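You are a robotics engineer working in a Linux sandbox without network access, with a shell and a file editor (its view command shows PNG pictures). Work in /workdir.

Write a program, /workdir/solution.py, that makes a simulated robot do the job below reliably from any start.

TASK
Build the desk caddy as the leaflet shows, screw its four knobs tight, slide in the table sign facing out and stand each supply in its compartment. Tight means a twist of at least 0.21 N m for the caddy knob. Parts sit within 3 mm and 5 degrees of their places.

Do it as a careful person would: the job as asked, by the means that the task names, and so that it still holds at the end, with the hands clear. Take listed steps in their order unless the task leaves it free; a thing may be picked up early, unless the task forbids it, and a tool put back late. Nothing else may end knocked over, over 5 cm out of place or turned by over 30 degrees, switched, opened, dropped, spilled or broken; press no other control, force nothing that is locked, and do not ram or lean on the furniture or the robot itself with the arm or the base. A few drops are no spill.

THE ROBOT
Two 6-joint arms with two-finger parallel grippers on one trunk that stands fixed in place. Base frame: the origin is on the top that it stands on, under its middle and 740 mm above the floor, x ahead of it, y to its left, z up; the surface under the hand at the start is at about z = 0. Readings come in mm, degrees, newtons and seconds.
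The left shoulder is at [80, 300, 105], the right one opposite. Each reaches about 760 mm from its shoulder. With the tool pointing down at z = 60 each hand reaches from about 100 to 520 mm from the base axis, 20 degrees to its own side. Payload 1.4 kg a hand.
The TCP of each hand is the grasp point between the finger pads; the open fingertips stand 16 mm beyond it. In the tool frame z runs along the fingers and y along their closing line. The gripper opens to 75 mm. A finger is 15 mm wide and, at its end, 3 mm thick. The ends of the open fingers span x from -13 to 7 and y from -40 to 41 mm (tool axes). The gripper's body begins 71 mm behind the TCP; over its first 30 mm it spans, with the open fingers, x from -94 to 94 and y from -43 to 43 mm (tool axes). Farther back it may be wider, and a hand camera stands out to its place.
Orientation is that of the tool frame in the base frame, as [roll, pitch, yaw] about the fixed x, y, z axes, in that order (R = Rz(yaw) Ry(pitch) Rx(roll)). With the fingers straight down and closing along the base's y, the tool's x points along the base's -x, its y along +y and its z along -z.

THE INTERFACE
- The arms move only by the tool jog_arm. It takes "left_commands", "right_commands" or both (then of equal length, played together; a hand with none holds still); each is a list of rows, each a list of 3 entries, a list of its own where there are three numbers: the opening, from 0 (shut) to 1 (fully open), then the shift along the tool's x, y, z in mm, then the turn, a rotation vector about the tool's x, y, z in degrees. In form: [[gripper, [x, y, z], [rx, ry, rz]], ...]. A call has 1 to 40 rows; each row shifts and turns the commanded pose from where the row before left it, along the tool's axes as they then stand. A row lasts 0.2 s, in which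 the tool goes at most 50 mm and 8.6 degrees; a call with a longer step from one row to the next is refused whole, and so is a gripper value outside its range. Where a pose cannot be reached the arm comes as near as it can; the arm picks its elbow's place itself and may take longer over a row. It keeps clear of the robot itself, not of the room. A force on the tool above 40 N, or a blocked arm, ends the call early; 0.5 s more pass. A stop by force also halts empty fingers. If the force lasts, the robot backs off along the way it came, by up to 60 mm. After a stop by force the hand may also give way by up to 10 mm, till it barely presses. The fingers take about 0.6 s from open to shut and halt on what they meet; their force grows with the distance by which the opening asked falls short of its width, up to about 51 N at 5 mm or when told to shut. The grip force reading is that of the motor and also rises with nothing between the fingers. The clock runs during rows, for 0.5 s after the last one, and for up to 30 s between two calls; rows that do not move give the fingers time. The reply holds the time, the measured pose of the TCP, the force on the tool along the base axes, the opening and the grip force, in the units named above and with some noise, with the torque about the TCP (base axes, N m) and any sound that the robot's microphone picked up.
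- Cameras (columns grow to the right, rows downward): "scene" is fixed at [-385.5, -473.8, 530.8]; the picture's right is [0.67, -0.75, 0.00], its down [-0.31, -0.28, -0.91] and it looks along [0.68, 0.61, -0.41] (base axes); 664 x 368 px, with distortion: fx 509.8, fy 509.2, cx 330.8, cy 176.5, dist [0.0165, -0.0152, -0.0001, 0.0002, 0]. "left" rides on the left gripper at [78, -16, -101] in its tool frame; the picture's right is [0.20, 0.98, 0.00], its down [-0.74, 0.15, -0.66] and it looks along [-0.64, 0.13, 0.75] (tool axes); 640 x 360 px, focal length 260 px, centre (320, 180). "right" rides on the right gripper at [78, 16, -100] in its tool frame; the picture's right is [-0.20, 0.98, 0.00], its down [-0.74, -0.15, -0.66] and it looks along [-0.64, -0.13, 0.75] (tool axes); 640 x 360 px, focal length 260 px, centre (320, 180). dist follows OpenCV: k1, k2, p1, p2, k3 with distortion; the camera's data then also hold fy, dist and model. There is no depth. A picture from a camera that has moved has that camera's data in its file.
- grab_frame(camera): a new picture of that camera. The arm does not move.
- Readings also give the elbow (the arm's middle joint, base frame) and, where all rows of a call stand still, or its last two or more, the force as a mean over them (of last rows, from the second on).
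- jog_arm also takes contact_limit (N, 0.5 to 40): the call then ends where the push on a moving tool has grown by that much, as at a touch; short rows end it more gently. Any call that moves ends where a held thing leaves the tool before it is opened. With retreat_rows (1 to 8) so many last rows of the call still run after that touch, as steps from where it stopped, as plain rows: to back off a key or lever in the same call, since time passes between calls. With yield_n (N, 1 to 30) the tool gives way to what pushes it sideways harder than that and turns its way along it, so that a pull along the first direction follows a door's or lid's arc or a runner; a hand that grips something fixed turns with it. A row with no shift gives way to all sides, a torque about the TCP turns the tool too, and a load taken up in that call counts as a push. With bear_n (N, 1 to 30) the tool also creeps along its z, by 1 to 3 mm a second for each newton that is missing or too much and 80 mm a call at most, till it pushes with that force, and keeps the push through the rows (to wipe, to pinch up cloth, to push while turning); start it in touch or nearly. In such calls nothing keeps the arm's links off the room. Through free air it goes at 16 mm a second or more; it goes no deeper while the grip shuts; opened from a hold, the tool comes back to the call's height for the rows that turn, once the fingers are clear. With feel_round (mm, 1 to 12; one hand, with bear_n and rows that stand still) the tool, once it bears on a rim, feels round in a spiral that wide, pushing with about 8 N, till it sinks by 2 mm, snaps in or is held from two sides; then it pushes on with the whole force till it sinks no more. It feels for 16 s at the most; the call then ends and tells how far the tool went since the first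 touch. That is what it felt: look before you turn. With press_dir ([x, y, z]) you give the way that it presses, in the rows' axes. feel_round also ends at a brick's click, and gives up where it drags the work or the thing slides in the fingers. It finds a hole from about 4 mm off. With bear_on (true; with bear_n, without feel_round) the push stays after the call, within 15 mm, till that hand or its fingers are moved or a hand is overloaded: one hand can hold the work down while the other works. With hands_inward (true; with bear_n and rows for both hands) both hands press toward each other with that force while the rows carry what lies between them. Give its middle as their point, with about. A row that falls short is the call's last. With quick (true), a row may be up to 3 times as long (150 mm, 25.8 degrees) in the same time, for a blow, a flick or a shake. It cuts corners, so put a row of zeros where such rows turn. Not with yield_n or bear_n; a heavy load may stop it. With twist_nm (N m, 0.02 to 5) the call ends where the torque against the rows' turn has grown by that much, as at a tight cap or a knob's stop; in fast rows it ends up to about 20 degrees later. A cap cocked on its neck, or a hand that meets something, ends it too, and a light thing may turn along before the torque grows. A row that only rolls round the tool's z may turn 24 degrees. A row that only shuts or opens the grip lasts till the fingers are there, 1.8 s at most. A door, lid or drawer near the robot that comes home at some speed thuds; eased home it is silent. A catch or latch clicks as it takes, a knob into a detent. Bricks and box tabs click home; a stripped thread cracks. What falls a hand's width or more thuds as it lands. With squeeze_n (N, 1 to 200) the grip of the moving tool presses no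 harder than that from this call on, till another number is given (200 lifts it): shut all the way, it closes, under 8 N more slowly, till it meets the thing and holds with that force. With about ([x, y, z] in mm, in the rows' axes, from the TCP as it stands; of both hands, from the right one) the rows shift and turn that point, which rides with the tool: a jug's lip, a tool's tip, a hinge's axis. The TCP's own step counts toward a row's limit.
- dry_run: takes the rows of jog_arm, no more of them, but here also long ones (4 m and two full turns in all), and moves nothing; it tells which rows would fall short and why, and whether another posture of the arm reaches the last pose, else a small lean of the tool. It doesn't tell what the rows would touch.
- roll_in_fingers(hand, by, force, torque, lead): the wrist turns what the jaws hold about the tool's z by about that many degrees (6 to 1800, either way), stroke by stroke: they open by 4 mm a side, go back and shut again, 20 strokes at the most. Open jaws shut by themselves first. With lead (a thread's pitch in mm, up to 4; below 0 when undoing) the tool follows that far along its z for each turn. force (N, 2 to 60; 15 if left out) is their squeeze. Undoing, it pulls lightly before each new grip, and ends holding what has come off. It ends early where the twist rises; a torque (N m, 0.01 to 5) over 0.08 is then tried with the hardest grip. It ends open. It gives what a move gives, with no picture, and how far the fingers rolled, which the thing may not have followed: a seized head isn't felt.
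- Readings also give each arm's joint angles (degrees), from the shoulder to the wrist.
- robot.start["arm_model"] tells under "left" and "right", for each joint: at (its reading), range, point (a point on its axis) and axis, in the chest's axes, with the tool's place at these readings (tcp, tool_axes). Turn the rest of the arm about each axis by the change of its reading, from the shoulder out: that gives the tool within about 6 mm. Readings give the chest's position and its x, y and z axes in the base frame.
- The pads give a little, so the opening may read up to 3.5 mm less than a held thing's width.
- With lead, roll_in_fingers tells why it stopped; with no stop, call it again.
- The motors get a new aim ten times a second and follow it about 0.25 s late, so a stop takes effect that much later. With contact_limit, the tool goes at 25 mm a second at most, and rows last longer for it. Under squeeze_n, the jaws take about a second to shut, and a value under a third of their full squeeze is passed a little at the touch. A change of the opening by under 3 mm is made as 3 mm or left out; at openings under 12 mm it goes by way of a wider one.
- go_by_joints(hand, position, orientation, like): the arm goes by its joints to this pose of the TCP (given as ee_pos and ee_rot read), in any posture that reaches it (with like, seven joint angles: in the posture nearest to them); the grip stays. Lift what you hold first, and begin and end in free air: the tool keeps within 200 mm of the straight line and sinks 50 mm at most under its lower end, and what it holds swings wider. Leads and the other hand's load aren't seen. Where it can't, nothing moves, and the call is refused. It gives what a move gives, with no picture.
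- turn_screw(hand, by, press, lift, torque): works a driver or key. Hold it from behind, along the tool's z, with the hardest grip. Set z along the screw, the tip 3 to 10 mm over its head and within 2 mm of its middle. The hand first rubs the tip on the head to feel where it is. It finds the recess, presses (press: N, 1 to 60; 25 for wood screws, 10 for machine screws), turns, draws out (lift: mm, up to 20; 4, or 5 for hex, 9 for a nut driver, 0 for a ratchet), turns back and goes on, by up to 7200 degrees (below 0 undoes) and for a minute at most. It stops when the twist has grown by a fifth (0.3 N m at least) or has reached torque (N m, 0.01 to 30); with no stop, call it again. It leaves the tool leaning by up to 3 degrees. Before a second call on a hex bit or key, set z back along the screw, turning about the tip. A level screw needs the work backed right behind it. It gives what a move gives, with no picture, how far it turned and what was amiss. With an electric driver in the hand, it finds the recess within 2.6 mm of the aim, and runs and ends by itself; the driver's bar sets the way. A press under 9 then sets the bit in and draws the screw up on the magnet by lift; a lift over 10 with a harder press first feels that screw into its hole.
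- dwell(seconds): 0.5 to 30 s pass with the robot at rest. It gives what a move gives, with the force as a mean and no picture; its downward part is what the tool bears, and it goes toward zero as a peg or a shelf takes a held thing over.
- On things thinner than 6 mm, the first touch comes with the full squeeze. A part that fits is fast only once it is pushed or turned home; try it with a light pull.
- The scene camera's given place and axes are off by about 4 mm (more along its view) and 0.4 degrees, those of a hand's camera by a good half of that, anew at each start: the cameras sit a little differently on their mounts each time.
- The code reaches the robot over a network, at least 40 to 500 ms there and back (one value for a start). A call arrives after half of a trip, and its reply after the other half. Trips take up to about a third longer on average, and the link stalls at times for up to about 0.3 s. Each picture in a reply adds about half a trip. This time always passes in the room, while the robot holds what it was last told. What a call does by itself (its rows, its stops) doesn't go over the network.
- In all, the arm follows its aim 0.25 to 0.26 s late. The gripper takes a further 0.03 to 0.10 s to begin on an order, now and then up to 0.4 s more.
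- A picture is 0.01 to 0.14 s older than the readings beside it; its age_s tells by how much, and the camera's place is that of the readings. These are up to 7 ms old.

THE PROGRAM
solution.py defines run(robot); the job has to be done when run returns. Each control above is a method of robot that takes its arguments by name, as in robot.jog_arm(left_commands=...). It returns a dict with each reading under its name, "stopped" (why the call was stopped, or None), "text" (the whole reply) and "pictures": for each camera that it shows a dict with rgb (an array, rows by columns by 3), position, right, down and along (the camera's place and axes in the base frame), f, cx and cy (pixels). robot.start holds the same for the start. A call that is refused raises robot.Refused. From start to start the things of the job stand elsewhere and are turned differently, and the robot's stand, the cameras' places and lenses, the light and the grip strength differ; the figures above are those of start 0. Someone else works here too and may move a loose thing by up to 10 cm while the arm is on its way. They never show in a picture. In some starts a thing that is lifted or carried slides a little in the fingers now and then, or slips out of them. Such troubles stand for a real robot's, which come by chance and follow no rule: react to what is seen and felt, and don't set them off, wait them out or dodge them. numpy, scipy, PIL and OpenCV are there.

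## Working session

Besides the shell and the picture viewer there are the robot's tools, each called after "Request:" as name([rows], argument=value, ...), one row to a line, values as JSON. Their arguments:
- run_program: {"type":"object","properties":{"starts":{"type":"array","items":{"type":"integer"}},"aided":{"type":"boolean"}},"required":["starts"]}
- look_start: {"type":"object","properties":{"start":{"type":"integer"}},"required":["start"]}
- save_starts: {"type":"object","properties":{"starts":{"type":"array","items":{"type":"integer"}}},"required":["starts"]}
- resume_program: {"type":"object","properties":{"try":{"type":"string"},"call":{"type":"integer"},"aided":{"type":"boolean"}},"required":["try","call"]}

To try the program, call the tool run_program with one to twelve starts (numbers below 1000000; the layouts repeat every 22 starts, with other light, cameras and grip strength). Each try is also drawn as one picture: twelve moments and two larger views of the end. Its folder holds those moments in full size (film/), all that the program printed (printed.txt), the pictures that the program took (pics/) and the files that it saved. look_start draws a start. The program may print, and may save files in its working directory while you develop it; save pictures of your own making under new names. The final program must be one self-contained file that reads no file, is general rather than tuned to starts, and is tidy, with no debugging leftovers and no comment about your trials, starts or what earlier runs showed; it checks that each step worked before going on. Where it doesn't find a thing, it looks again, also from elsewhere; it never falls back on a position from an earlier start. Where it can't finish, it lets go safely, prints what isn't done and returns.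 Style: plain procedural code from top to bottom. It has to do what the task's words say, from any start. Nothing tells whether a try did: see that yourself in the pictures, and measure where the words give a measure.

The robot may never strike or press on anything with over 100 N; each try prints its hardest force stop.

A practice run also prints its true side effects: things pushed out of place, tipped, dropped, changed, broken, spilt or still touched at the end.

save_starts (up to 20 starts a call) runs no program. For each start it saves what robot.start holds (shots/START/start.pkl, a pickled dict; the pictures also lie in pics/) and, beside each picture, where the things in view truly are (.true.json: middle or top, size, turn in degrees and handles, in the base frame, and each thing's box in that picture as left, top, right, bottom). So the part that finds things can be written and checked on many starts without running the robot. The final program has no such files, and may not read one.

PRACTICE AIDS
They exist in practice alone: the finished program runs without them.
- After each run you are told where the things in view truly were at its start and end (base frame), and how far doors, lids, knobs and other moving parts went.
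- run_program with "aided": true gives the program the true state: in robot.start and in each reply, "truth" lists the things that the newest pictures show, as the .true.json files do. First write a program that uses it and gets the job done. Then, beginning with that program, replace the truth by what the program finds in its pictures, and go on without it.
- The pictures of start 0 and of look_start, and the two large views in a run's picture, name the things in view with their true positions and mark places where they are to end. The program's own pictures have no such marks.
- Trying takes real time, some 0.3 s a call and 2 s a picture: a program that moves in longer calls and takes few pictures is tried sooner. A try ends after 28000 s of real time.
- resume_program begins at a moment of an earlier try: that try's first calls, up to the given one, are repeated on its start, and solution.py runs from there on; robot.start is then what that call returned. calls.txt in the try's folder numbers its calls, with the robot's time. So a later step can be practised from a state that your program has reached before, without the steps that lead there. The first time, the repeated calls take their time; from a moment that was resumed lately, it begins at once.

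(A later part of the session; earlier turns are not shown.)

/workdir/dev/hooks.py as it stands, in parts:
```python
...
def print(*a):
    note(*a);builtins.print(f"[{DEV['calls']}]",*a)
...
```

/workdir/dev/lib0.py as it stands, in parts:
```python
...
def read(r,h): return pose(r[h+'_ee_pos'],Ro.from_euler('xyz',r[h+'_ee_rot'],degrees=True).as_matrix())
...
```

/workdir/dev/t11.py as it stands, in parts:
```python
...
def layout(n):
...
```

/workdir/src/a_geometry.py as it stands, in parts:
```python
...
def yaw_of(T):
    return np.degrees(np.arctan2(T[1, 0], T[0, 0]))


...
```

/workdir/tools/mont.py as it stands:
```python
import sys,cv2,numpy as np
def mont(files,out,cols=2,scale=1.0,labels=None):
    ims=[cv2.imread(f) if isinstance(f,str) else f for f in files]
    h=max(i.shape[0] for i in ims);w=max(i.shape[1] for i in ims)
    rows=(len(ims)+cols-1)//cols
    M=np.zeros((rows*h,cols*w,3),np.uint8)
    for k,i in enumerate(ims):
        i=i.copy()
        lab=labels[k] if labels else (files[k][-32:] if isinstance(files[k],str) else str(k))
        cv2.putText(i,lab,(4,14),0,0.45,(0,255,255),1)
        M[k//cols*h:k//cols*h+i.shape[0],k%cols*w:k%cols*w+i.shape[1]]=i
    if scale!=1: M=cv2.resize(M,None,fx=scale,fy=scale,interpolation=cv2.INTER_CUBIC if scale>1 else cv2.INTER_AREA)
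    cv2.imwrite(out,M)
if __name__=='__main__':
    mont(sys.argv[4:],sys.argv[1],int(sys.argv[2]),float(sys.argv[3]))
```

```bash
cd /workdir && cat src/f_survey.py src/g_finding.py; cat dev/t11.py dev/t12.py; cat dev/m1.py
```

```text
# ---------------------------------------------------------------- finding everything on the table

def table_places(step):
    """A grid over the part of the table that the arms may reach."""
    return np.stack(np.meshgrid(np.arange(-100, 721, step), np.arange(-1000, 1061, step), [0.0], indexing="ij"), -1)[:, :, 0]


def seen_at(view, image, points):
    """The image's values where these points appear."""
    return sample(image, project(view, points.reshape(-1, 3)).reshape(-1, points.shape[-2], 2)).reshape(points.shape[:-1])


def widened(view, colour, pixels):
    return cv2.dilate(view["like"][colour].astype(np.float32), np.ones((pixels, pixels)))


def base_guesses(views):
    """Poses at which a view shows a wooden square with the four stripes round it, the best first."""
    guesses, places = [], table_places(10).reshape(-1, 3)
    inner = np.array([(x, y, FLOOR) for x in (-40, 0, 40) for y in (-40, 0, 40)])
    stripe = np.array([(x, y, FLOOR) for x in (-22, 0, 22) for y in (-54, -63, -72)])
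    for view in views:
        sight = sight_of(view["camera"], view["free"], places)
        near = np.flatnonzero((sight > 0.15) & (places[:, X] < 480))
        near = near[seen_at(view, view["like"][WOOD], places[near, None] + inner).mean(1) > 0.5] if len(near) else near
        if len(near):
            poses = (pose(places[near])[:, None] @ pose(R=spin(Z, np.arange(0, 360.0, 10))))[:800].reshape(-1, 4, 4)
            stripes = [seen_at(view, widened(view, colour, 5), apply(poses @ upright(0, 0, 0, 90 * k), stripe))
                       for k, colour in enumerate((RED, YELLOW, GREEN, BLUE))]
            scores = np.reshape(stripes, (4, -1, 3, 3)).max(3).mean((0, 2))
            scores *= seen_at(view, view["like"][WOOD], apply(poses, inner)).mean(1)
            guesses.append((scores.max() * sight[near[scores.argmax() // 36]] ** 0.2, poses[scores.argmax()], view))
    return sorted(guesses, key=lambda guess: -guess[0])


def nearest_hands(job, place):
    return sorted(job["hands"], key=lambda hand: np.linalg.norm(arm_root(hand) - place))


def places_near(hand, radius):
    places = table_places(45).reshape(-1, 3)
    return places[(np.linalg.norm(places - arm_root(hand), axis=1) < radius) & (places[:, X] < 560)]


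def get_bearings(job):
    """Looks over the table with both hands, finds the base and calibrates on it; returns the views."""
    views, sightings = [], []
    open_views = {hand: [look(job, hand)] for hand in SIDE}
    for hand in SIDE:
        park(job, hand)
        open_views[hand].append(look(job, hand))
        set_opening(job, hand, 0)
    for _ in range(3):
        for hand in SIDE:
            views += look_over(job, hand, places_near(hand, 680), 8, [v for v in views if v["hand"] == hand])
            measure_tint(job, [v for v in views + open_views[hand] if v["hand"] == hand])
            measure_mount(job, open_views[hand])
        for view in views:
            place_camera(job, view)
        for score, job["caddy"]["pose"], view in base_guesses(views)[:6]:
            note("base guess", score, job["caddy"]["pose"][:2, 3], yaw_of(job["caddy"]["pose"]))
            if sight_base(job, view, sightings, 18):
                break
        if sightings:
            break
    else:
        raise RuntimeError("the base is nowhere to be seen")
    job["caddy"]["state"] = "loose"
    for hand in nearest_hands(job, job["caddy"]["pose"][:3, 3]):
        if not calibrate(job, hand, sightings, views):
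            job["hands"].remove(hand)
    for view in views:
        place_camera(job, view)
    return [view for view in views if view["hand"] in job["hands"]]


def table_share(views, points):
    """For each point, how much of the sight of it goes through to the bare table."""
    sight, table = np.zeros((2, len(points)))
    for view in views:
        weight = clear_sight(view, points)
        weight = weight ** 2 * (weight > 0.04)
        sight, table = sight + weight, table + weight * view["like"][TABLE][nearest_pixels(view, points)]
    return table / (sight + 1e-9)


def map_room(job, views):
    """Notes where the leaflets and the walls begin, and where the table is covered by something unknown."""
    for view in views:
        note_cover(job, view)
    places = table_places(10)
    x, y = places[:, 0, X], places[0, :, Y]
    bare = table_share(views, places.reshape(-1, 3)).reshape(len(x), len(y)) > 0.15
    covered = ~ndimage.binary_opening(bare, np.ones((3, 3))) & (x > NEAREST_LEAFLET)[:, None]
    far = np.where(ndimage.binary_opening(covered, np.ones((7, 9))), x[:, None], x[-1]).min(0) - 5
    job["far edge"], job["back wall"] = (y, ndimage.minimum_filter1d(far, 5)), np.percentile(far, 85)
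    lanes = y[bare[x < NEAREST_LEAFLET].mean(0) > 0.25]
    job["side edges"] = (lanes.min(initial=-NEAREST_WALL), lanes.max(initial=NEAREST_WALL))
    job["clutter"] = KDTree(places[~bare][is_vacant(job, places[~bare], 25), :2])


def note_cover(job, view):
    """Notes for each pixel how far off the nearest known thing is that covers it."""
    view["cover"] = np.full(view["rgb"].shape[:2], 1e4, np.float32)
    middles = [(apply(inv(view["camera"]) @ t["pose"], t["model"]["points"].mean(0)), t) for t in standing_things(job)]
    for middle, thing in sorted(middles, key=lambda m: -m[0][Z]):
        if middle[Z] > 80:
            outline = project(view, apply(thing["pose"], thing["model"]["points"])).astype(np.int32)
            cv2.fillConvexPoly(view["cover"], cv2.convexHull(outline), float(middle[Z]))


def clear_sight(view, points):
    """How well the view shows each point, where no known thing is in the way."""
    depth = apply(inv(view["camera"]), points)[..., Z]
    return sight_of(view["camera"], view["free"], points) * (depth < view["cover"][nearest_pixels(view, points)])


def agreement(views, poses, marks, colours):
    """For each pose, how well the views agree that these marks have one of these colours."""
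    points = apply(poses, np.array(marks, float))
    sight, match = np.full(points.shape[:2], 0.1), np.zeros(points.shape[:2])
    for view in views:
        near = np.flatnonzero(sight_of(view["camera"], view["free"], points[:, 0]) > 0.06)
        weight = clear_sight(view, points[near].reshape(-1, 3)).reshape(-1, len(marks))
        image = np.max([widened(view, colour, 4) for colour in colours], 0)
        sight[near] += weight
        match[near] += weight * image[nearest_pixels(view, points[near])].T
    return (match / sight).mean(1)


def is_vacant(job, places, margin=8):
    """Which of these places on the table are not taken by anything known."""
    spots = places[:, None] * [1, 1, 0] + [0, 0, 8]
    return np.min([gap_to_room(job, spots, 0)] + [gap_to_thing(t, spots, margin) for t in standing_things(job)], 0) > 0


def solitude(job, places):
    """Less than 1 for places within something large and unknown."""
    return 1 - 0.5 * ramp(job["clutter"].query_ball_point(places[:, :2], 60, return_length=True), 20, 50)


def likely_poses(job, views, thing):
    """Where the thing may be, the best first: its colours are there and not round about."""
    marks, colours, (reach, _, top) = thing["marks"], thing["colours"], thing["model"]["bounds"][1]
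    places = table_places(6).reshape(-1, 3)
    places = places[is_vacant(job, places)]
    first = agreement(views, pose(places) @ thing["rest"], marks[(marks[:, :2] == 0).all(1)], colours)
    first -= agreement(views, pose(places + [0, 0, top + 15]), [(0, 0, 0)], colours) / 2
    places = places[np.argsort(-first * solitude(job, places))[:max(1, min(700, (first > 0.2).sum()))]]
    poses = (pose(places)[:, None] @ turned(thing["rest"], range(0, 360, 10) if has_heading(thing) else [0])).reshape(-1, 4, 4)
    about = [*(spin(Z, np.arange(0, 360.0, 90)) @ [reach + 14, 0, 0.7 * top]), (0, 0, top + 14)]
    scores = (agreement(views, poses, marks, colours) - agreement(views, poses, about, colours)) * solitude(job, poses[:, :3, 3])
    if thing["rack"]:
        scores *= ramp(agreement(views, poses, RACK_MARKS, [BROWN]), -0.1, 0.5)
    found = []
    while len(found) < 5 + thing["count"] and scores.max() > 0.15:
        found.append(poses[scores.argmax()])
        note("likely", thing["name"], scores.max(), found[-1][:2, 3], yaw_of(found[-1]))
        scores[np.linalg.norm((poses - found[-1])[:, :2, 3], axis=1) < 35] = 0
    return found


def confirm(job, views, thing):
    """Fits the thing to the views that show its supposed place best; tells how well they bear it out."""
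    corners, marks = apply(thing["pose"], np.array(thing["model"]["bounds"])), apply(thing["pose"], thing["marks"])
    sights = np.array([sight_of(v["camera"], v["free"], corners).min() * (clear_sight(v, marks) > 0).mean() for v in views])
    places, matches = [], []
    for n in np.argsort(-sights)[:min(6, (sights > 0.06).sum())]:
        matches.append(locate(job, views[n], thing, 12))
        if matches[-1]:
            places.append(thing["pose"][:3, 3].copy())
            thing["pose"] = levelled(pose(np.median(places, 0), thing["pose"][:3, :3]), thing["rest"])
    note("confirm", thing["name"], thing["pose"][:2, 3], np.array(matches))
    return sum(sorted(matches)[-3:]) / np.clip(len(matches), 1.3, 3)


def find(job, views, kind):
    """Looks in the views for the lost things of this kind."""
    for rest in kind["rests"]:
        lost, candidates = [t for t in lost_things(job) if t["name"] == kind["name"]], []
        for view in views if lost else []:
            note_cover(job, view)
        for guess in likely_poses(job, views, dict(lost[0], rest=rest)) if lost else []:
            seen = dict(lost[0], rest=rest, pose=guess, signs=0 * lost[0]["signs"], state="loose")
            candidates.append((confirm(job, views, seen), seen))
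        for match, seen in sorted(candidates, key=lambda c: -c[0]):
            if lost and match > 0.45 and is_vacant(job, seen["pose"][None, :3, 3])[0]:
                lost.pop(0).update(seen)
                job["racks"] += [rack_of(seen)] * seen["rack"]
                note("found", seen["name"], match, seen["pose"][:3, 3], yaw_of(seen["pose"]), seen["signs"])


def lost_things(job):
    return [t for t in job["things"] if t["state"] == "lost"]


def find_caddy(job, views):
    """Looks in the views for the caddy near where it was."""
    seen = [dict(job["caddy"]) for _ in views]
    matches = [locate(job, view, caddy, 112) for view, caddy in zip(views, seen)]
    if max(matches, default=0) > 0.4:
        job["caddy"].update(seen[np.argmax(matches)], state="loose")


def look_round(job, places, count, earlier=()):
    """Takes up to count pictures of these places with each hand that is near them."""
    views = []
    for hand in job["hands"]:
        near = places[np.linalg.norm(places - arm_root(hand), axis=1) < 660]
        if len(near) > len(places) / 5:
            views += look_over(job, hand, near[::1 + len(near) // 400], count, [*earlier, *views])
    return views


def survey(job):
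    """Maps the table and finds the things on it, with closer looks at all that is not bare table."""
    views = get_bearings(job)
    map_room(job, views)
    for _ in range(3):
        views += look_round(job, np.pad(job["clutter"].data, ((0, 0), (0, 1))), 4, views)
        for kind in KINDS:
            find(job, views, kind)
        map_room(job, views)
        if not lost_things(job):
            break
    job["floor"] = OVER_CLUTTER


def search(job, thing):
    """Looks for a lost thing, first round where it was last seen and then farther off."""
    job["floor"], views, places = OVER_EVERYTHING, [], table_places(25).reshape(-1, 3)
    for hand in [hand for hand in job["hands"] if not job["held"][hand]]:
        job["opening"][hand] = 0
    for radius, count in ((150, 3), (300, 4), (2000, 8)):
        near = places[np.linalg.norm(places - thing.get("pose", job["caddy"]["pose"])[:3, 3], axis=1) < radius]
        views += look_round(job, near[gap_to_room(job, near[:, None], 0) > 0], count, views)
        if thing is job["caddy"]:
            find_caddy(job, views)
        else:
            find(job, views, thing)
        if thing["state"] != "lost":
            job["floor"] = OVER_CLUTTER
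            return
    raise RuntimeError(f"the {thing['name']} is nowhere to be seen")


exec(open('/workdir/dev/off.py').read())
import time
def note(*a): pass
Y0={1:5,2:5,7:55,14:55,20:55,8:105,10:105,12:105,16:155,4:205,5:205,13:205,15:205,17:205,6:305,21:305,0:405,3:405,11:405,19:405,18:655,9:705}
def layout(n):
    job=new_job(Fake(n));tr=[]
    for m in (n,n+22,n+44):
        if glob.glob(f'/workdir/shots/{m}'): tr+=true_things(m)
    for r in glob.glob(f'/workdir/runs/025_start{n}'): tr+=run_truth(f'025_start{n}')
    u=[]
    for t in tr:
        if not any(t['name']==s['name'] and np.linalg.norm(np.subtract(t['centre'],s['centre']))<10 for s in u): u.append(t)
    dx=-50*(n in(18,20));y0=Y0[n];R={'red':(206,y0),'blue':(248,y0),'yellow':(292,y0),'green':(336,y0),'lower':(255,y0-360),'upper':(295,y0-360),'table':(190,y0-360)}
    for t in job['things']:
        key=t['name'].split()[0].replace('caddy','base');t['rest']=t.get('rests',[np.eye(4)])[0]
        if key in R: t.update(pose=upright(R[key][0]+dx,R[key][1],5,-90),state='loose');job['racks'].append(rack_of(t));continue
        c=[s for s in u if key in s['name'] and (key!='glue' or t['name'] in s['name'])]
        if c: u.remove(c[0]);t.update(pose=upright(*c[0]['centre'][:2],0,c[0]['yaw']),state='loose')
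    y=np.arange(-1000,1061,10);job['far edge']=(y,np.where((y>y0-350)&(y<y0+70)|(y<y0-700),430+dx/2,630));job['back wall']=630;job['side edges']=(-900,y0+590)
    job['clutter']=KDTree([(x,y+s) for x in range(25,100,10) for y in range(-100,101,10) for s in(-300,300)]);job['floor']=OVER_CLUTTER
    for t in job['things']:
        if t['state']=='lost':
            S=free_spots(job,t,50);S=S[np.argmin(np.abs(np.linalg.norm((S-job['caddy']['pose'])[:,:2,3],axis=1)-230))];t.update(pose=S,state='loose',made=1)
    if n in(9,18): job['hands']=['left']
    if n==5: job['far edge']=(y,np.where((y>y0-350)&(y<y0+30)|(y<y0-700),440,630))
    return job
if len(sys.argv)>2: STEPS=[STEPS[int(i)] for i in sys.argv[2].split(",")]
for n in map(int,sys.argv[1].split(',')):
    job=layout(n);t0=time.time();out=[];c=job['caddy']
    for kinds in STEPS:
        names=[k['name'] for k in kinds]
        for it in range(14):
            left=[t for t in job['things'] if t['name'] in names and t['state']!='built']
            if not left: break
            try: action,(hand,thing,grasp,T)=choose(job,left)
            except RuntimeError as e: out.append(f'FAIL({e} {left[0]["pose"][:2,3]})');break
            if action is build:
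                s=best_way(job,ways_to_take(job,[thing]))[0];out.append(f'{hand[0].upper()}{thing["name"].split()[0][:3]}{tilt_of(grasp):.0f}:{s:.1f}');thing.update(state='built',seat=T);c['model']=joined([(BASE,np.eye(4))]+[(t['model'],t['seat']) for t in job['things'] if t['state']=='built'])
            elif action is relay: out.append(f'RELAY({hand[0]} {thing["name"]} {thing["pose"][:2,3].round()} t{tilt_of(grasp):.0f} to {T[:2,3].round()})');thing['pose']=T
            else: out.append(f'SLIDE({hand[0]} {offset(c["pose"],T)[[0,1,5]].round()})');c['pose']=T
    print(n,f'{time.time()-t0:.0f}s',' '.join(out),flush=True)
exec(open('/workdir/dev/t11.py').read().split("if len(sys.argv)>2")[0])
def terms(job,hand,q,width):
    (c,r),(l,lr)=arm_balls(job,hand,q,width);G={}
    G['col']=gap_to_balls(c,r,COLUMN_BALLS[:,:3],COLUMN_BALLS[:,3]);G['own']=gap_to_balls(c,r,l[...,:5,:],lr[:5]/2);G['zone']=gap_to_zones(hand,q,width)-2
    G['wrist']=((l[..., -1, :] - arm_root(hand)) * spin(Z, -SIDE[hand] * q[..., 0])[..., X]).sum(-1) - WRIST_OFF_AXIS;G['low']=4*(c[...,2]-r).min(-1)
    C,R=np.concatenate([c,l],-2),np.r_[r,lr];G['fix']=gap_to_fixtures(job,C,R);G['things']=gap_to_things(job,C,R)
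    G['other']=np.min([gap_to_balls(C,R,a[::2],b[::2]+20*(a[::2,2]>200)) for a,b in arm_balls(job,other(hand),PARKED,75)],0);G['room']=joint_room(q)-3
    return G
for n,name,xy in eval(sys.argv[1]):
    job=layout(n);t=min([t for t in job['things'] if name in t['name']],key=lambda t:np.linalg.norm(t['pose'][:2,3]-xy))
    for o in job['things']:
        if o is not t and (name!='post' and o['name']=='post' or name in('sign','bottle') and o['name'].split()[-1] in('wall','divider','knob')): o['state']='built'
    t['margin']=0
    for hand in job['hands']:
        at=t['pose']@t['grasps'];T=np.stack([at,at@pose([0,0,-t['standoff']]),raised(at,LIFT)],1);q=joints_to_reach(job,hand,T);m=joint_room(q).min(1)>-8
        if not m.any(): continue
        G=terms(job,hand,q[m].reshape(-1,6),t['thickness']+WAY_IN);A=np.stack(list(G.values()),-1).reshape(m.sum(),3,-1)
        for i in np.argsort(-A.min((1,2)))[:3]:
            g=t['grasps'][m][i];print(n,name,hand,f'tilt {tilt_of(g)*np.sign(-g[2,0]):.0f} lean {g[2,1]*57:.0f}',[f'{k}@{A[i,:,j].argmin()}={A[i,:,j].min():.0f}' for j,k in enumerate(G) if A[i,:,j].min()<7],q[m][i,0].round())
def relink(job):
    job.setdefault('lead',dict.fromkeys(SIDE,np.zeros(6)));job.setdefault('aim known',dict.fromkeys(SIDE,False));job.setdefault('barred',{h:[] for h in SIDE})
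    for t in job['things']+job['racks']: t.setdefault('margin',0);t.setdefault('missing',False)
    for t in job['things'][1:]:
        k=[k for k in KINDS if k['name']==t['name']][0]
        t.update({a:b for a,b in k.items() if a!='signs'})
    job['caddy']['model']=joined([(BASE,np.eye(4))]+[(t['model'],t['seat']) for t in job['things'] if is_in(t)]) if any(is_in(t) for t in job['things']) else BASE
def main(robot):
    job=new_job(Spy(robot)) if STATE is None else restore(robot)
    if STATE is not None: relink(job)
    if STATE is not None or attempt(job,survey):
        for kinds in STEPS[:globals().get('LAST',99)]:
            if not do_step(job,kinds): break
    finish_job(job)
```

```bash
cd /workdir && cat src/e_looking.py
```

```text
# ---------------------------------------------------------------- looking with the hand cameras

VIEW_SLOPES = np.array([1.23, 0.69], np.float32)
ON_TABLE = [30, 30, 2.5, 0.7, 0.7, 20]
IN_FINGERS = [1.5, 1, 0.7, 0.5, 1.0, 0.5]
SLIDES = np.array([pose([x, 0, z], spin(Y, turn)) for x in range(-8, 9, 2) for z in range(-8, 17, 2) for turn in range(-18, 19, 3)])


def look(job, hand):
    picture, width = job["robot"].grab_frame(camera=hand)["pictures"][hand], job["reading"][hand + "_gripper_width"]
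    view = dict(rgb=picture["rgb"], like=colour_maps(picture["rgb"], job["tint"][hand]), focal=picture["f"],
                centre=np.array([picture["cx"], picture["cy"]]) - 0.5, hand=hand, joints=motor_joints(job, hand),
                fingers=finger_model(width), free=open_view(job, hand, width))
    place_camera(job, view)
    if job["held"][hand]:
        job["held"][hand]["pose"] = view["tool"] @ job["held"][hand]["grip"]
    return view


def place_camera(job, view):
    view["tool"] = true_pose(job, view["hand"], view["joints"])
    view["camera"] = view["tool"] @ job["mount"][view["hand"]]


def scene(job, view, thing):
    """The thing, followed by all that may hide it in this view or lie behind it."""
    around = standing_things(job) + [t for t in [job["held"][view["hand"]]] if t]
    near = [t for t in around if t is not thing and np.linalg.norm((t["pose"] - thing["pose"])[:2, 3]) < 170]
    return [thing, dict(model=view["fingers"], pose=view["tool"])] + near


def measure_tint(job, views):
    """Learns how the table looks to a camera: it fills most of the ground near the robot."""
    places = table_places(20).reshape(-1, 3)
    places = places[(places[:, X] < NEAREST_LEAFLET) & (np.abs(places[:, Y]) < NEAREST_WALL)]
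    found = np.hstack([log_colours(v["rgb"])[:, *nearest_pixels(v, places[sight_of(v["camera"], v["free"], places) > 0.1])]
                       for v in views])
    tint = job["tint"][views[0]["hand"]] = np.median(found[:, found[2] > np.median(found[2]) - 0.4], 1)
    for view in views:
        view["like"] = colour_maps(view["rgb"], tint)


def measure_mount(job, views):
    """Finds where the camera really sits on its hand from the outline of the open fingers."""
    hand, found = views[0]["hand"], []
    for view in views:
        place_camera(job, view)
        fingers = dict(model=view["fingers"], pose=view["tool"])
        share = fit(view, [fingers], [2.5, 2.5, 2.5, 0.25, 0.25, 0.25], stages=[(match_by_colour, 16)] + ROUGH_TO_FINE)
        found.append((share, inv(fingers["pose"]) @ view["camera"]))
    job["mount"][hand] = max(found, key=lambda f: f[0])[1]


def open_view(job, hand, width):
    """A coarse picture of where the hand does not block its camera's view."""
    grid = np.stack(np.meshgrid(np.linspace(-1, 1, 80) * VIEW_SLOPES[0], np.linspace(-1, 1, 45) * VIEW_SLOPES[1], [1.0]), -1)
    mount, held = job["mount"][hand], job["held"][hand]
    bodies = [dict(model=finger_model(width), pose=np.eye(4))] + ([dict(held, pose=held["grip"])] if held else [])
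    free = cast(bodies, mount[:3, 3], grid.reshape(-1, 3) @ mount[:3, :3].T)[1] < 0
    return cv2.erode(free.reshape(45, 80).astype(np.uint8), np.ones((3, 3)), borderValue=0)


def sight_of(cameras, free, points):
    """How well a camera at each of these poses sees each point: 0 if hidden, 1 if near and from above."""
    local = apply(inv(cameras), points).astype(np.float32)
    slopes = local[..., :2] / np.maximum(local[..., 2:], 1) / VIEW_SLOPES
    columns, rows = np.moveaxis(((np.clip(slopes, -1, 1) + 1) * [39.5, 22]).round().astype(int), -1, 0)
    distance = np.linalg.norm(local, axis=-1)
    return free[rows, columns] * np.minimum(1, (300 / distance) ** 2) * ramp(cameras[..., 2, 3:] / distance, 0.15, 0.6)


def viewpoints(job, hand, points, count=1500):
    """Free postures that see some of these points, and how well each sees each of them."""
    q = job["random"].uniform([-140, -65, 15, 10, 50, -110], [140, 75, 150, 82, 130, 110], (30000, 6))
    tools = true_pose(job, hand, q)
    useful = (tools[:, 2, 2] < -0.55) & (tools[:, 2, 3] > job["floor"] + 25) & (tools[:, 2, 3] < 340)
    q, cameras = q[useful], tools[useful] @ job["mount"][hand]
    width = job["reading"][hand + "_gripper_width"]
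    free = open_view(job, hand, width)
    promise = sight_of(cameras, free, points[::1 + len(points) // 40]).mean(1)
    chosen = np.argsort(-promise * job["random"].uniform(0.2, 1, len(q)))[:count]
    gaps, heights = clearance(job, hand, q[chosen], width, job["held"][hand])
    chosen = chosen[(promise[chosen] > 0) & (gaps > 30) & (heights > job["floor"] + 10)]
    return q[chosen], sight_of(cameras[chosen], free, points)


def effort(job, hand, postures):
    return np.abs(postures - job["aim"][hand]).sum(-1)


def look_over(job, hand, points, count, earlier=()):
    """Takes pictures that together show these points best, beyond what the earlier ones show."""
    postures, sight = viewpoints(job, hand, points, 4000)
    known = sum((sight_of(v["camera"], v["free"], points) for v in earlier), np.zeros(len(points)))
    wanted, views = np.ones(len(postures)), []
    for _ in range(4 * count * (len(postures) > 0)):
        gain = wanted * (np.log(known + sight + 0.1) - np.log(known + 0.1)).sum(1)
        best = np.argmax(gain / (600 + effort(job, hand, postures)))
        wanted *= ramp(np.abs(postures - postures[best]).sum(1), 0, 90)
        if travel_if_free(job, hand, postures[best]):
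            views.append(look(job, hand))
            known = known + sight[best]
        if len(views) == count:
            break
    return views


# ---------------------------------------------------------------- calibration

def solve_errors(job, sightings):
    """Joint errors and shifts of both arms, and the base's place, that explain all sightings of the base."""
    base = job["caddy"]
    usual = np.tile([3, 3, 3, 3, 3, 3, 4, 4, 4.0], 2)

    def misfit(x):
        errors = dict(job, error=dict(left=x[:9], right=x[9:18]))
        found = np.array([true_pose(errors, hand, q) @ seen for hand, q, seen, _ in sightings])
        noise = np.array([s[3] for s in sightings])[:, None] * [0.7, 0.7, 0.7, 0.25, 0.25, 0.2]
        return np.r_[(offset(upright(x[18], x[19], 0, x[20]), found) / noise).ravel(), x[:18] / usual]

    start = np.r_[job["error"]["left"], job["error"]["right"], base["pose"][:2, 3], yaw_of(base["pose"])]
    x = least_squares(misfit, start, loss="soft_l1", f_scale=2).x
    job["error"] = dict(left=x[:9], right=x[9:18])
    base["pose"] = upright(x[18], x[19], 0, x[20])


def most_telling(job, hand, postures, done):
    """The posture whose picture adds most to what is known about the arm's errors."""
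    def slopes(q):
        def base_seen(error):
            return inv(true_pose(dict(error={hand: error}), hand, q)) @ job["caddy"]["pose"]
        return np.stack([offset(base_seen(np.zeros(9)), base_seen(e)) for e in np.eye(9)], -1) / np.c_[[1, 1, 1, 0.3, 0.3, 0.3]]

    known = np.eye(9) / 9 + sum((s.T @ s for s in map(slopes, done)), np.zeros((9, 9)))
    new = slopes(postures)
    gain = np.linalg.slogdet(known + np.swapaxes(new, 1, 2) @ new)[1]
    return postures[np.argmax(gain - 0.004 * effort(job, hand, postures))]


def sight_base(job, view, sightings, span):
    """Fits the base freely to this view and, if it is there, learns from it."""
    seen = dict(job["caddy"])
    bodies = [seen, dict(model=view["fingers"], pose=view["tool"])]
    for reach, step, turns, blur in ((span, 6, range(-12, 13, 4), 5), (9, 3, (-3, 0, 3), 3)):
        poses = shifted(seen["pose"], reach, step, turns)
        seen["pose"] = poses[outline_scores(view, bodies, poses, blur).argmax()]
    share = fit(view, bodies, [30, 30, 20, 5, 5, 10], stages=[(match_by_colour, 14)] * 2 + ROUGH_TO_FINE)
    note("sight base", view["hand"], share, colour_share(view, bodies), offset(job["caddy"]["pose"], seen["pose"]))
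    if share < 0.5 or colour_share(view, bodies) < 0.5:
        return False
    away = np.linalg.norm((view["camera"] - seen["pose"])[:3, 3])
    sightings.append((view["hand"], view["joints"], inv(view["tool"]) @ seen["pose"], max(1, (away / 280) ** 2)))
    solve_errors(job, sightings)
    return True


def calibrate(job, hand, sightings, views):
    """Looks at the base from several postures to learn how the real hand differs from its readings."""
    done, outline = [], np.array([(x, y, 10) for x in (-75, 0, 75) for y in (-75, 0, 75)])
    for attempt in range(14):
        if attempt in (0, 2):
            postures, sight = viewpoints(job, hand, apply(job["caddy"]["pose"], outline), 3000)
            whole = sight.min(1)
            postures = postures[whole > max(0.12, 0.5 * whole.max(initial=0))][:250]
        if len(done) == 8 or len(postures) == 0:
            break
        q = most_telling(job, hand, postures, done)
        postures = postures[(postures != q).any(1)]
        if travel_if_free(job, hand, q):
            views.append(look(job, hand))
            if sight_base(job, views[-1], sightings, 72 if len(done) < 3 else 24):
                done.append(views[-1]["joints"])
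    return len(done) >= 4


# ---------------------------------------------------------------- finding one thing again

def groove_signs(view, bodies):
    """For each quarter turn of a post, evidence that its grooves are on those sides, from its top and its faces."""
    eye, solid = view["camera"][:3, 3], dict(model=SOLID_POST, pose=bodies[0]["pose"])
    signs = np.zeros(4)
    for k, side in enumerate(solid["pose"] @ pose(R=spin(Z, 90.0 * np.arange(4)))):
        spots = [(8.5, 66)] * 2
        if apply(inv(side), eye)[X] - 12 > 0.6 * abs(apply(inv(side), eye)[Y]):
            spots += [(12, z) for z in (25, 35, 45, 55)]
        points = apply(side, np.array([(x, y, z) for x, z in spots for y in (0, -7.5, 7.5)]))
        pixels = project(view, points)
        seen = (inside(view, pixels) & (cast([solid] + bodies[1:], eye, points - eye)[0] > 0.99)).reshape(-1, 3).all(1)
        colours = np.log(sample(view["rgb"], pixels[None])[0] + 6).reshape(-1, 3, 3)
        contrast = np.linalg.norm(colours[:, :1] - colours[:, 1:], axis=2).min(1)
        signs[k] = (np.minimum(contrast, 0.5) - 0.17)[seen].sum()
    return signs + np.roll(signs, -1)


def face_signs(view, ways, around):
    """Evidence for each of two ways round of a plate, from the patches where they would look different."""
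    outline = np.vstack([project(view, apply(way["pose"], way["model"]["points"])) for way in ways])
    (u0, v0), (u1, v1) = np.clip([outline.min(0), outline.max(0)], 0, np.array(view["rgb"].shape[1::-1]) - 1).astype(int)
    rows, columns = np.mgrid[v0:v1 + 1, u0:u1 + 1]
    directions, expected = rays(view, np.stack([columns, rows], -1).reshape(-1, 2)), []
    for way in ways:
        _, who, colour = cast([way] + around, view["camera"][:3, 3], directions)
        expected.append(np.where(who == 0, colour, OTHER).reshape(rows.shape))
    differ = ndimage.binary_opening(expected[0] != expected[1], np.ones((2, 2)))
    return np.array([(view["like"][mine, rows, columns] - 0.5)[differ & (mine != OTHER)].sum(dtype=float) / 30 for mine in expected])


def has_heading(thing):
    return len(thing["model"]["low"]) > 0 or thing["rest"][Z, Z] < 0.9


def likely_starts(view, bodies, span):
    """Poses within span from which to fit the first body, the most promising first."""
    thing = bodies[0]
    start, turns = thing["pose"], range(-45, 45, 9) if thing["model"] is POST else range(-20, 21, 4)
    for reach, step, angles, blur in [(span, 8, range(-42, 43, 6), 6)] * (span > 40) + [(min(span, 28), 4, turns, 4)] * (span > 10):
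        poses = shifted(start, reach, step, angles if has_heading(thing) else [0])
        poses = poses[np.argsort(-outline_scores(view, [dict(thing, pose=start)] + bodies[1:], poses, blur))]
        start = poses[0]
    yield start
    if span > 10:
        yield thing["pose"]
        for _ in range(min(4, len(poses) // 30)):
            poses = poses[np.abs(offset(poses[0], poses)).max(1) > 7]
            yield poses[0]


def fit_on_table(view, thing, around, span, tries, turn=0):
    """A copy of the thing, turned about its own upright, at the pose within span that fits the view best."""
    flip, fits = upright(0, 0, 0, turn), []
    thing = dict(thing, pose=thing["pose"] @ flip, rest=thing["rest"] @ flip)
    leeway = own_axes(thing["rest"], ON_TABLE) * [1, 1, 1, 1, 1, 1 if len(thing["model"]["low"]) else 1e-3]
    for start in likely_starts(view, [thing] + around, span):
        seen, poses = dict(thing, pose=start), shifted(start, 4, 1.5, (-3, 0, 3) if has_heading(thing) else [0])
        seen["pose"] = poses[outline_scores(view, [seen] + around, poses, 2).argmax()]
        expected = raised(levelled(seen["pose"], seen["rest"]), np.clip((seen["pose"] - seen["rest"])[Z, 3], -5, 5))
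        seen["share"] = fit(view, [seen] + around, leeway, expected, ROUGH_TO_FINE[1:])
        seen["match"] = seen["share"] * colour_share(view, [seen] + around)
        fits.append(seen)
        if seen["share"] > 0.75 and seen["match"] > 0.4 or len(fits) == tries:
            break
    return max(fits, key=lambda seen: seen["share"] + seen["match"])


def locate(job, view, thing, span=6, tries=1):
    """Fits a standing thing to this view within span of where it was; tells how well it matches, 0 if it is not there."""
    around = scene(job, view, thing)[1:] + [rack_of(thing)] * thing["rack"]
    seen, count = fit_on_table(view, thing, around, span, tries), len(thing["signs"])
    if count > 1:
        if count == 2:
            signs = face_signs(view, [seen, fit_on_table(view, thing, around, span, tries, 180)], around)
        else:
            signs = groove_signs(view, [seen] + around)
        signs = np.maximum(signs - signs.max(), -3) * min(1.0, 200 / np.linalg.norm((view["camera"] - seen["pose"])[:3, 3])) ** 2
        note("signs", signs, thing["signs"])
        signs += thing["signs"] * (np.abs(offset(thing["pose"], seen["pose"])) < 25).all()
        if signs.argmax():
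            seen = fit_on_table(view, seen, around, 12, tries, 360 / count * signs.argmax())
        seen["signs"] = np.roll(signs, -signs.argmax())
    note("locate", thing["name"], seen["share"], seen["match"] / max(seen["share"], 0.01), offset(thing["pose"], seen["pose"]))
    if seen["share"] < 0.4 or seen["match"] < 0.3 * seen["share"]:
        return 0
    thing.update(seen)
    return seen["match"]


def own_axes(T, leeway):
    """A leeway along and about the outer axes, put into those of the pose T."""
    return (np.reshape(leeway, (2, 3)) @ np.abs(T[:3, :3])).ravel()


def locate_in_hand(job, view, thing):
    """Fits the held thing to this view, also as if it had slid; tells whether it is in the fingers.

    Between flat pads it can only shift in their plane and turn about their closing line.
    The grip is the median of the last fits that agree.
    """
    tool, around, fits = view["tool"], scene(job, view, thing)[1:], []
    slides = tool @ SLIDES @ thing["flat grip"]
    slid = slides[outline_scores(view, [thing] + around, slides, 2).argmax()]
    for start, expected, rough in ((thing["pose"], tool @ thing["flat grip"], ROUGH_TO_FINE[2:3]), (slid, slid, ROUGH_TO_FINE[1:3])):
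        bodies = [dict(thing, pose=start)] + around
        fit(view, bodies, own_axes(thing["grip"], IN_FINGERS) * own_axes(thing["grip"], [1, 0.3, 1, 0.2, 1, 0.2]), expected, rough)
        share = fit(view, bodies, own_axes(thing["grip"], IN_FINGERS), expected, ROUGH_TO_FINE[3:])
        colours = colour_share(view, bodies)
        fits.append((share * colours * (share > 0.4 and colours > 0.3), inv(tool) @ bodies[0]["pose"]))
    match, grip = fits[int(fits[1][0] > 1.2 * fits[0][0])]
    note("in hand", thing["name"], fits[0][0], fits[1][0], offset(thing["grip"], grip), offset(thing["flat grip"], grip))
    if not match:
        return False
    if np.abs(offset(thing["grip"], grip)).max() > 2:
        thing["flat grip"], thing["fits"] = flat_grip(inv(thing["flat grip"]), inv(grip)), []
    thing["fits"] = thing["fits"][-4:] + [offset(thing["flat grip"], grip)]
    thing["grip"] = nudge(thing["flat grip"], np.median(thing["fits"], 0))
    thing["pose"] = tool @ thing["grip"]
    return True


def flat_grip(grasp, found):
    """A thing's pose in the tool frame, by the grasp nearest to the found one that has the pads flat as in the given one."""
    return inv(nudge(grasp, offset(grasp, found) * [1, 0, 1, 0, 1, 0]))
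```

```bash
cd /workdir && (timeout 1500 python3 dev/t11.py 7,17,19,20 > v/t11a.txt 2>&1 &) ; timeout 500 python3 dev/t12.py "[(9,'post',(461,867))]"; cat dev/t13.py; cat dev/off.py | head -60
```

```text
9 post left tilt 62 lean 0 ['things@1=-23'] [-58.  61.  48.  10.  73.  -9.]
exec(open('/workdir/dev/t12.py').read().split("for n,name,xy")[0])
def G_(name):
    if name=='post': return [((yaw,t,h,b),grasp_at([0,0,h],yaw,t,b)) for yaw in range(0,360,90) for t in range(-60,70,5) for h in (56,60) for b in (0,7,13)]
    if name=='knob': return [((yaw,t,h,b),grasp_at([0,0,h],yaw,t,b)@pose([-2,0,0])) for yaw in range(0,360,15) for t in range(-50,50,5) for h in (11,) for b in (12,)]
    if name=='bottle': return [((yaw,t,h,b),grasp_at([0,0,h],yaw,t,b)) for yaw in range(0,360,15) for t in range(-45,50,15) for h in (82,) for b in (0,9)]
    return [((yaw,t,x,l),leaning(upright(0,0,0,yaw)@grasp_at([x,0,41],0,t,16),l)) for yaw in (0,180) for t in range(-45,-10,5) for x in (0,11,-11) for l in (-10,-5,0,5,10)]
for n,name,xy in eval(sys.argv[1]):
    job=layout(n);t=min([t for t in job['things'] if name in t['name']],key=lambda t:np.linalg.norm(t['pose'][:2,3]-xy))
    for o in job['things']:
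        if o is not t and (o['name']=='post' or name!='post' and o['name'].split()[-1] in('wall','divider') or name in('sign','bottle') and o['name']=='knob' or o.get('made')): o['state']='built'
    t['margin']=-3;K_,GR=zip(*G_(name));GR=np.array(GR);K_=np.array(K_)
    for hand in job['hands']:
        at=t['pose']@GR;T=np.stack([at,backed_off(job,hand,at,t['standoff']),backed_off(job,hand,at,27),drawn_up(job,hand,at)],1);q=joints_to_reach(job,hand,T);m=joint_room(q).min(1)>-2
        if not m.any(): continue
        G=terms(job,hand,q[m].reshape(-1,6),t['thickness']+WAY_IN);G['room']=(G['room']+2)*3;A=np.stack(list(G.values()),-1).reshape(m.sum(),4,-1)
        for i in np.argsort(-A.min((1,2)))[:4]:
            if A[i].min()>-6: print(n,name,hand,K_[m][i],round(A[i].min()),[f'{k}@{A[i,:,j].argmin()}={A[i,:,j].min():.0f}' for j,k in enumerate(G) if A[i,:,j].min()<9],q[m][i,0].round())
import glob,sys,pickle
sys.path.insert(0,'/workdir/tools')
from mont import mont
for f in sorted(glob.glob('/workdir/src/*.py')): exec(compile(open(f).read(),f,'exec'))
np.set_printoptions(precision=2,suppress=True,linewidth=190)
def note(*a): print(*[round(float(x),2) if isinstance(x,(float,np.floating)) else x for x in a])
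def checkpoint(*a): pass
def rundir(r): return sorted(glob.glob(f'/workdir/runs/{r}*'))[0]
def log(r): return pickle.load(open(rundir(r)+'/log.pkl','rb'))
def ck(r,c): return pickle.load(open(rundir(r)+f'/ck_{c}.pkl','rb'))
def toview(d):
    rgb=cv2.imdecode(d['png'],1);v=dict(rgb=rgb,like=colour_maps(rgb,d.get('tint',USUAL_TINT)),focal=d['f'],centre=d['c'],camera=d['camera'],hand=d['hand'],joints=d['joints'],tool=d['tool'],fingers=finger_model(d['width']),things=d['things'],width=d['width'])
    v['free']=d['free'] if 'free' in d else open_view(dict(mount={d['hand']:inv(d['tool'])@d['camera']},held={d['hand']:None}),d['hand'],d['width']);return v
def views(r,calls=None): return {l[1]:toview(l[2]) for l in log(r) if l[0]=='view' and (calls is None or l[1] in calls)}
def draw(view,bodies=(),s=2,crop=None,gamma=.8):
    im=cv2.resize(np.clip(255*(view['rgb']/255)**gamma,0,255).astype(np.uint8)[...,::-1],None,fx=s,fy=s,interpolation=cv2.INTER_CUBIC)
    for n,b in enumerate(bodies):
        E=visible_edges(view,[b]+[c for c in bodies if c is not b]) if len(b['model']['points']) else None
        for p,N in zip((project(view,apply(b['pose'],E['points']))+.5)*s-.5,E['normals']):
            t=np.array([N[1],-N[0]])*s*.4;cv2.line(im,tuple(np.round((p-t)*8).astype(int)),tuple(np.round((p+t)*8).astype(int)),(255,0,255),1,cv2.LINE_AA,3)
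    im=im[::-1,::-1].copy()
    if crop: x,y,a,b=crop;im=im[max(0,int((y-b)*s)):int((y+b)*s),max(0,int((x-a)*s)):int((x+a)*s)].copy()
    return im
def classes(view):
    pal=np.array([[120,160,120],[120,190,230],[30,70,140],[0,0,255],[0,255,255],[0,255,0],[255,0,0],[200,200,0],[255,255,255],[0,140,255],[255,0,160],[60,60,60],[0,0,0]],float)
    M=view['like'].astype(float);return (pal[M.argmax(0)]*M.max(0)[...,None]).astype(np.uint8)[::-1,::-1].copy()
class Fake:
    def __init__(s,n): s.start=pickle.load(open(f'/workdir/shots/{n}/start.pkl','rb'))
def pfit(builder,p0,cases,rounds=4,prior=2.0,leeway=(3,3,3,2,2,2)):
    """cases: [view,pose,other bodies]; fits the builder's parameters and every pose"""
    from scipy.spatial import cKDTree
    p=np.array(p0,float);n=len(p)
    for it in range(rounds):
        M=builder(*p);P=[builder(*(p+.1*e)) for e in np.eye(n)];H=np.eye(n)/prior**2;g=(np.array(p0)-p)/prior**2;res=[]
        for c in cases:
            v=c[0];b=dict(model=M,pose=c[1]);B=[b]+c[2];fit(v,B,leeway,stages=ROUGH_TO_FINE[(0 if it==0 else 3):]);c[1]=b['pose']
            E=visible_edges(v,B);px=project(v,apply(b['pose'],E['points']));sh,cl=match_by_contrast(v,px,E,2.5 if it<rounds-2 else 1.5)
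            w=cl/(1+(sh/.7)**2);J=[]
            def allpts(m):
                eye=apply(inv(b['pose']),v['camera'][:3,3]);pts=[m['points']];ds=[m['directions']]
                for x,y,r,z0,z1,_ in m['cylinders']:
                    dx,dy=eye[:2]-(x,y)
                    if np.hypot(dx,dy)>1.2*r and z1-z0>=2:
                        hs=spaced(z0,z1,m['step'])[:,None]*[0,0,1]
                        for a in np.arctan2(dy,dx)+np.arccos(r/np.hypot(dx,dy))*np.array([1,-1]): pts.append([x+r*np.cos(a),y+r*np.sin(a),0]+hs);ds.append(np.tile([0,0,1.],(len(hs),1)))
                return np.vstack(pts),np.vstack(ds)
            A,D=allpts(M);d0=D[cKDTree(A).query(E['points'])[1]]
            for m in P:
                A2,D2=allpts(m);k=cKDTree(np.c_[A2,10*D2]).query(np.c_[E['points'],10*d0])[1];dl=A2[k]-E['points'];dl-=(dl*(d0+D2[k])/2).sum(1)[:,None]*(d0+D2[k])/2;dl[np.linalg.norm(dl,axis=1)>.3]=0
                J.append(((project(v,apply(b['pose'],E['points']+dl))-px)*E['normals']).sum(1)/.1)
            for e in np.eye(6): J.append(((project(v,apply(nudge(b['pose'],.01*e),E['points']))-px)*E['normals']).sum(1)/.01)
            J=np.array(J).T;A_=J.T@(J*w[:,None])*4;A_[n:,n:]+=np.diag(1/np.square(leeway));b_=J.T@(w*sh)*4
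            K=A_[:n,n:]@np.linalg.inv(A_[n:,n:]);H+=A_[:n,:n]-K@A_[n:,:n];g+=b_[:n]-K@b_[n:];res.append(np.sqrt((w*sh**2).sum()/w.sum()))
        p=p+np.linalg.solve(H,g);print(p,'sd',np.sqrt(np.diag(np.linalg.inv(H))),'rms',np.mean(res).round(2))
    return p
def th(v,n): return next(t for t in v['things'] if t['name']==n)
def fing(v): return dict(model=v['fingers'],pose=v['tool'])
import json
def old_survey(r):
    job=pickle.load(open(sorted(glob.glob(rundir(r)+'/ck_*.pkl'))[0],'rb'));V=[]
```

Request:
look_start(start=9)

```text
t: 0.0
left_ee_pos: [398.3, 295.0, 112.0]
left_ee_rot: [-179.5, -0.7, -179.9]
left_wrist_force: [-0.5, -0.3, 0.5]
left_moment: [-0.02, 0.02, 0.04]
left_gripper_width: 75.0
left_finger_force: 0.1
left_joint angles: [0.6, 25.3, 0.0, 76.7, 78.7, 89.5, 0.6]
left_elbow: [193.1, 298.9, 344.1]
right_ee_pos: [396.5, -295.2, 119.2]
right_ee_rot: [179.6, -2.0, 179.7]
right_wrist_force: [0.7, 0.0, -0.7]
right_moment: [0.02, 0.02, 0.0]
right_gripper_width: 75.0
right_finger_force: 0.1
right_joint angles: [0.5, 26.4, 0.0, 73.7, 81.9, 89.5, 0.8]
right_elbow: [197.2, -299.0, 342.0]
chest position: [-0.2, -0.1, 105.0]
chest axes: [[1.0, 0.0, 0.0], [0.0, 1.0, 0.0], [0.0, 0.0, 1.0]]
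pictures: runs/036_start9/pics/000_scene.png, runs/036_start9/pics/000_right.png, runs/036_start9/pics/000_left.png
```

View /workdir/runs/036_start9/pics/000_scene.png

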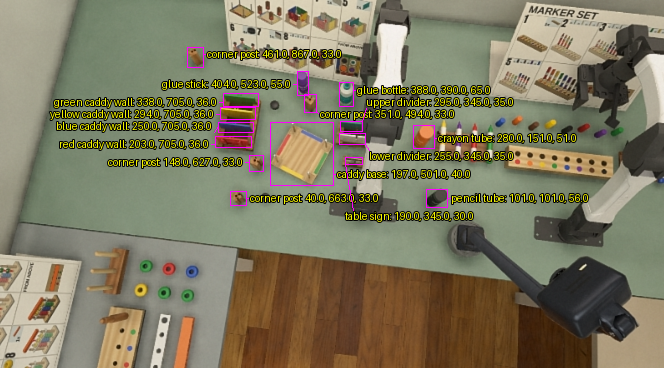

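```bash
cd /workdir; cat v/t11a.txt; ps aux | grep t11 | head -3; timeout 500 python3 dev/t13.py "[(9,'post',(461,867))]"; python3 - <<'E'
exec(open('/workdir/dev/t11.py').read().split("if len(sys.argv)>2")[0])
job=layout(9)
for t in job['things']: print(t['name'],t['pose'][:3,3],round(yaw_of(t['pose'])),t.get('made',''))
E
```

```text
7 188s Rpos15:1.0 Lpos30:1.8 Rpos15:2.2 Rpos15:2.2 Rblu10:0.5 Rred10:0.7 SLIDE(r [  0.   0. -30.]) Lyel30:1.9 SLIDE(r [-0.  0. 90.]) Rgre20:1.1 Rlow0:1.0 Rupp10:0.8 Rkno0:0.5 Rkno0:0.5 Rkno0:0.8 SLIDE(r [30. 18.  0.]) RELAY(r knob [ 126. -249.] t30 to [110. 104.]) Rkno0:1.4 Rtab28:2.5 Rglu15:2.9 Rcra30:2.6 Rglu30:3.3 SLIDE(r [ 0.  0. 30.]) Rpen30:4.3
17 189s Lpos15:0.9 Rpos30:1.2 Lpos15:4.2 SLIDE(l [ 11. -69. -75.]) Lpos30:3.3 Lyel10:0.4 Lgre20:1.0 Rred30:1.7 Lblu10:2.3 Llow20:0.8 Lupp20:0.9 Lkno0:0.5 Rkno0:1.0 Lkno0:1.4 SLIDE(l [  0.   0. -30.]) Rkno0:1.5 SLIDE(l [-14.  32.  90.]) Ltab15:1.2 Rglu30:1.7 Lcra30:2.7 Rglu30:3.9 SLIDE(l [-32. -14. 105.]) Lpen30:3.2
agent     9525  0.0  0.0   7696  3172 ?        S    20:28   0:00 timeout 1500 python3 dev/t11.py 7,17,19,20
agent     9570  0.0  0.0   4320  2692 ?        S    20:37   0:00 grep t11
caddy [197. 501.   0.] 159 
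glue bottle [388. 390.   0.] 144 
crayon tube [280. 151.   0.] 113 
glue stick [404. 523.   0.] -158 
pencil tube [101. 101.   0.] -159 
red wall [206. 705.   5.] -90 
yellow wall [292. 705.   5.] -90 
green wall [336. 705.   5.] -90 
blue wall [248. 705.   5.] -90 
upper divider [295. 345.   5.] -90 
lower divider [255. 345.   5.] -90 
table sign [190. 345.   5.] -90 
post [148. 627.   0.] -105 
post [461. 867.   0.] -51 
post [351. 494.   0.] -29 
post [ 40. 663.   0.] -142 
knob [ 93.56 708.94   0.  ] -27 1
knob [393.92 289.98   0.  ] -70 1
knob [200.68 246.     0.  ] -56 1
knob [202.28  96.64   0.  ] -171 1
```

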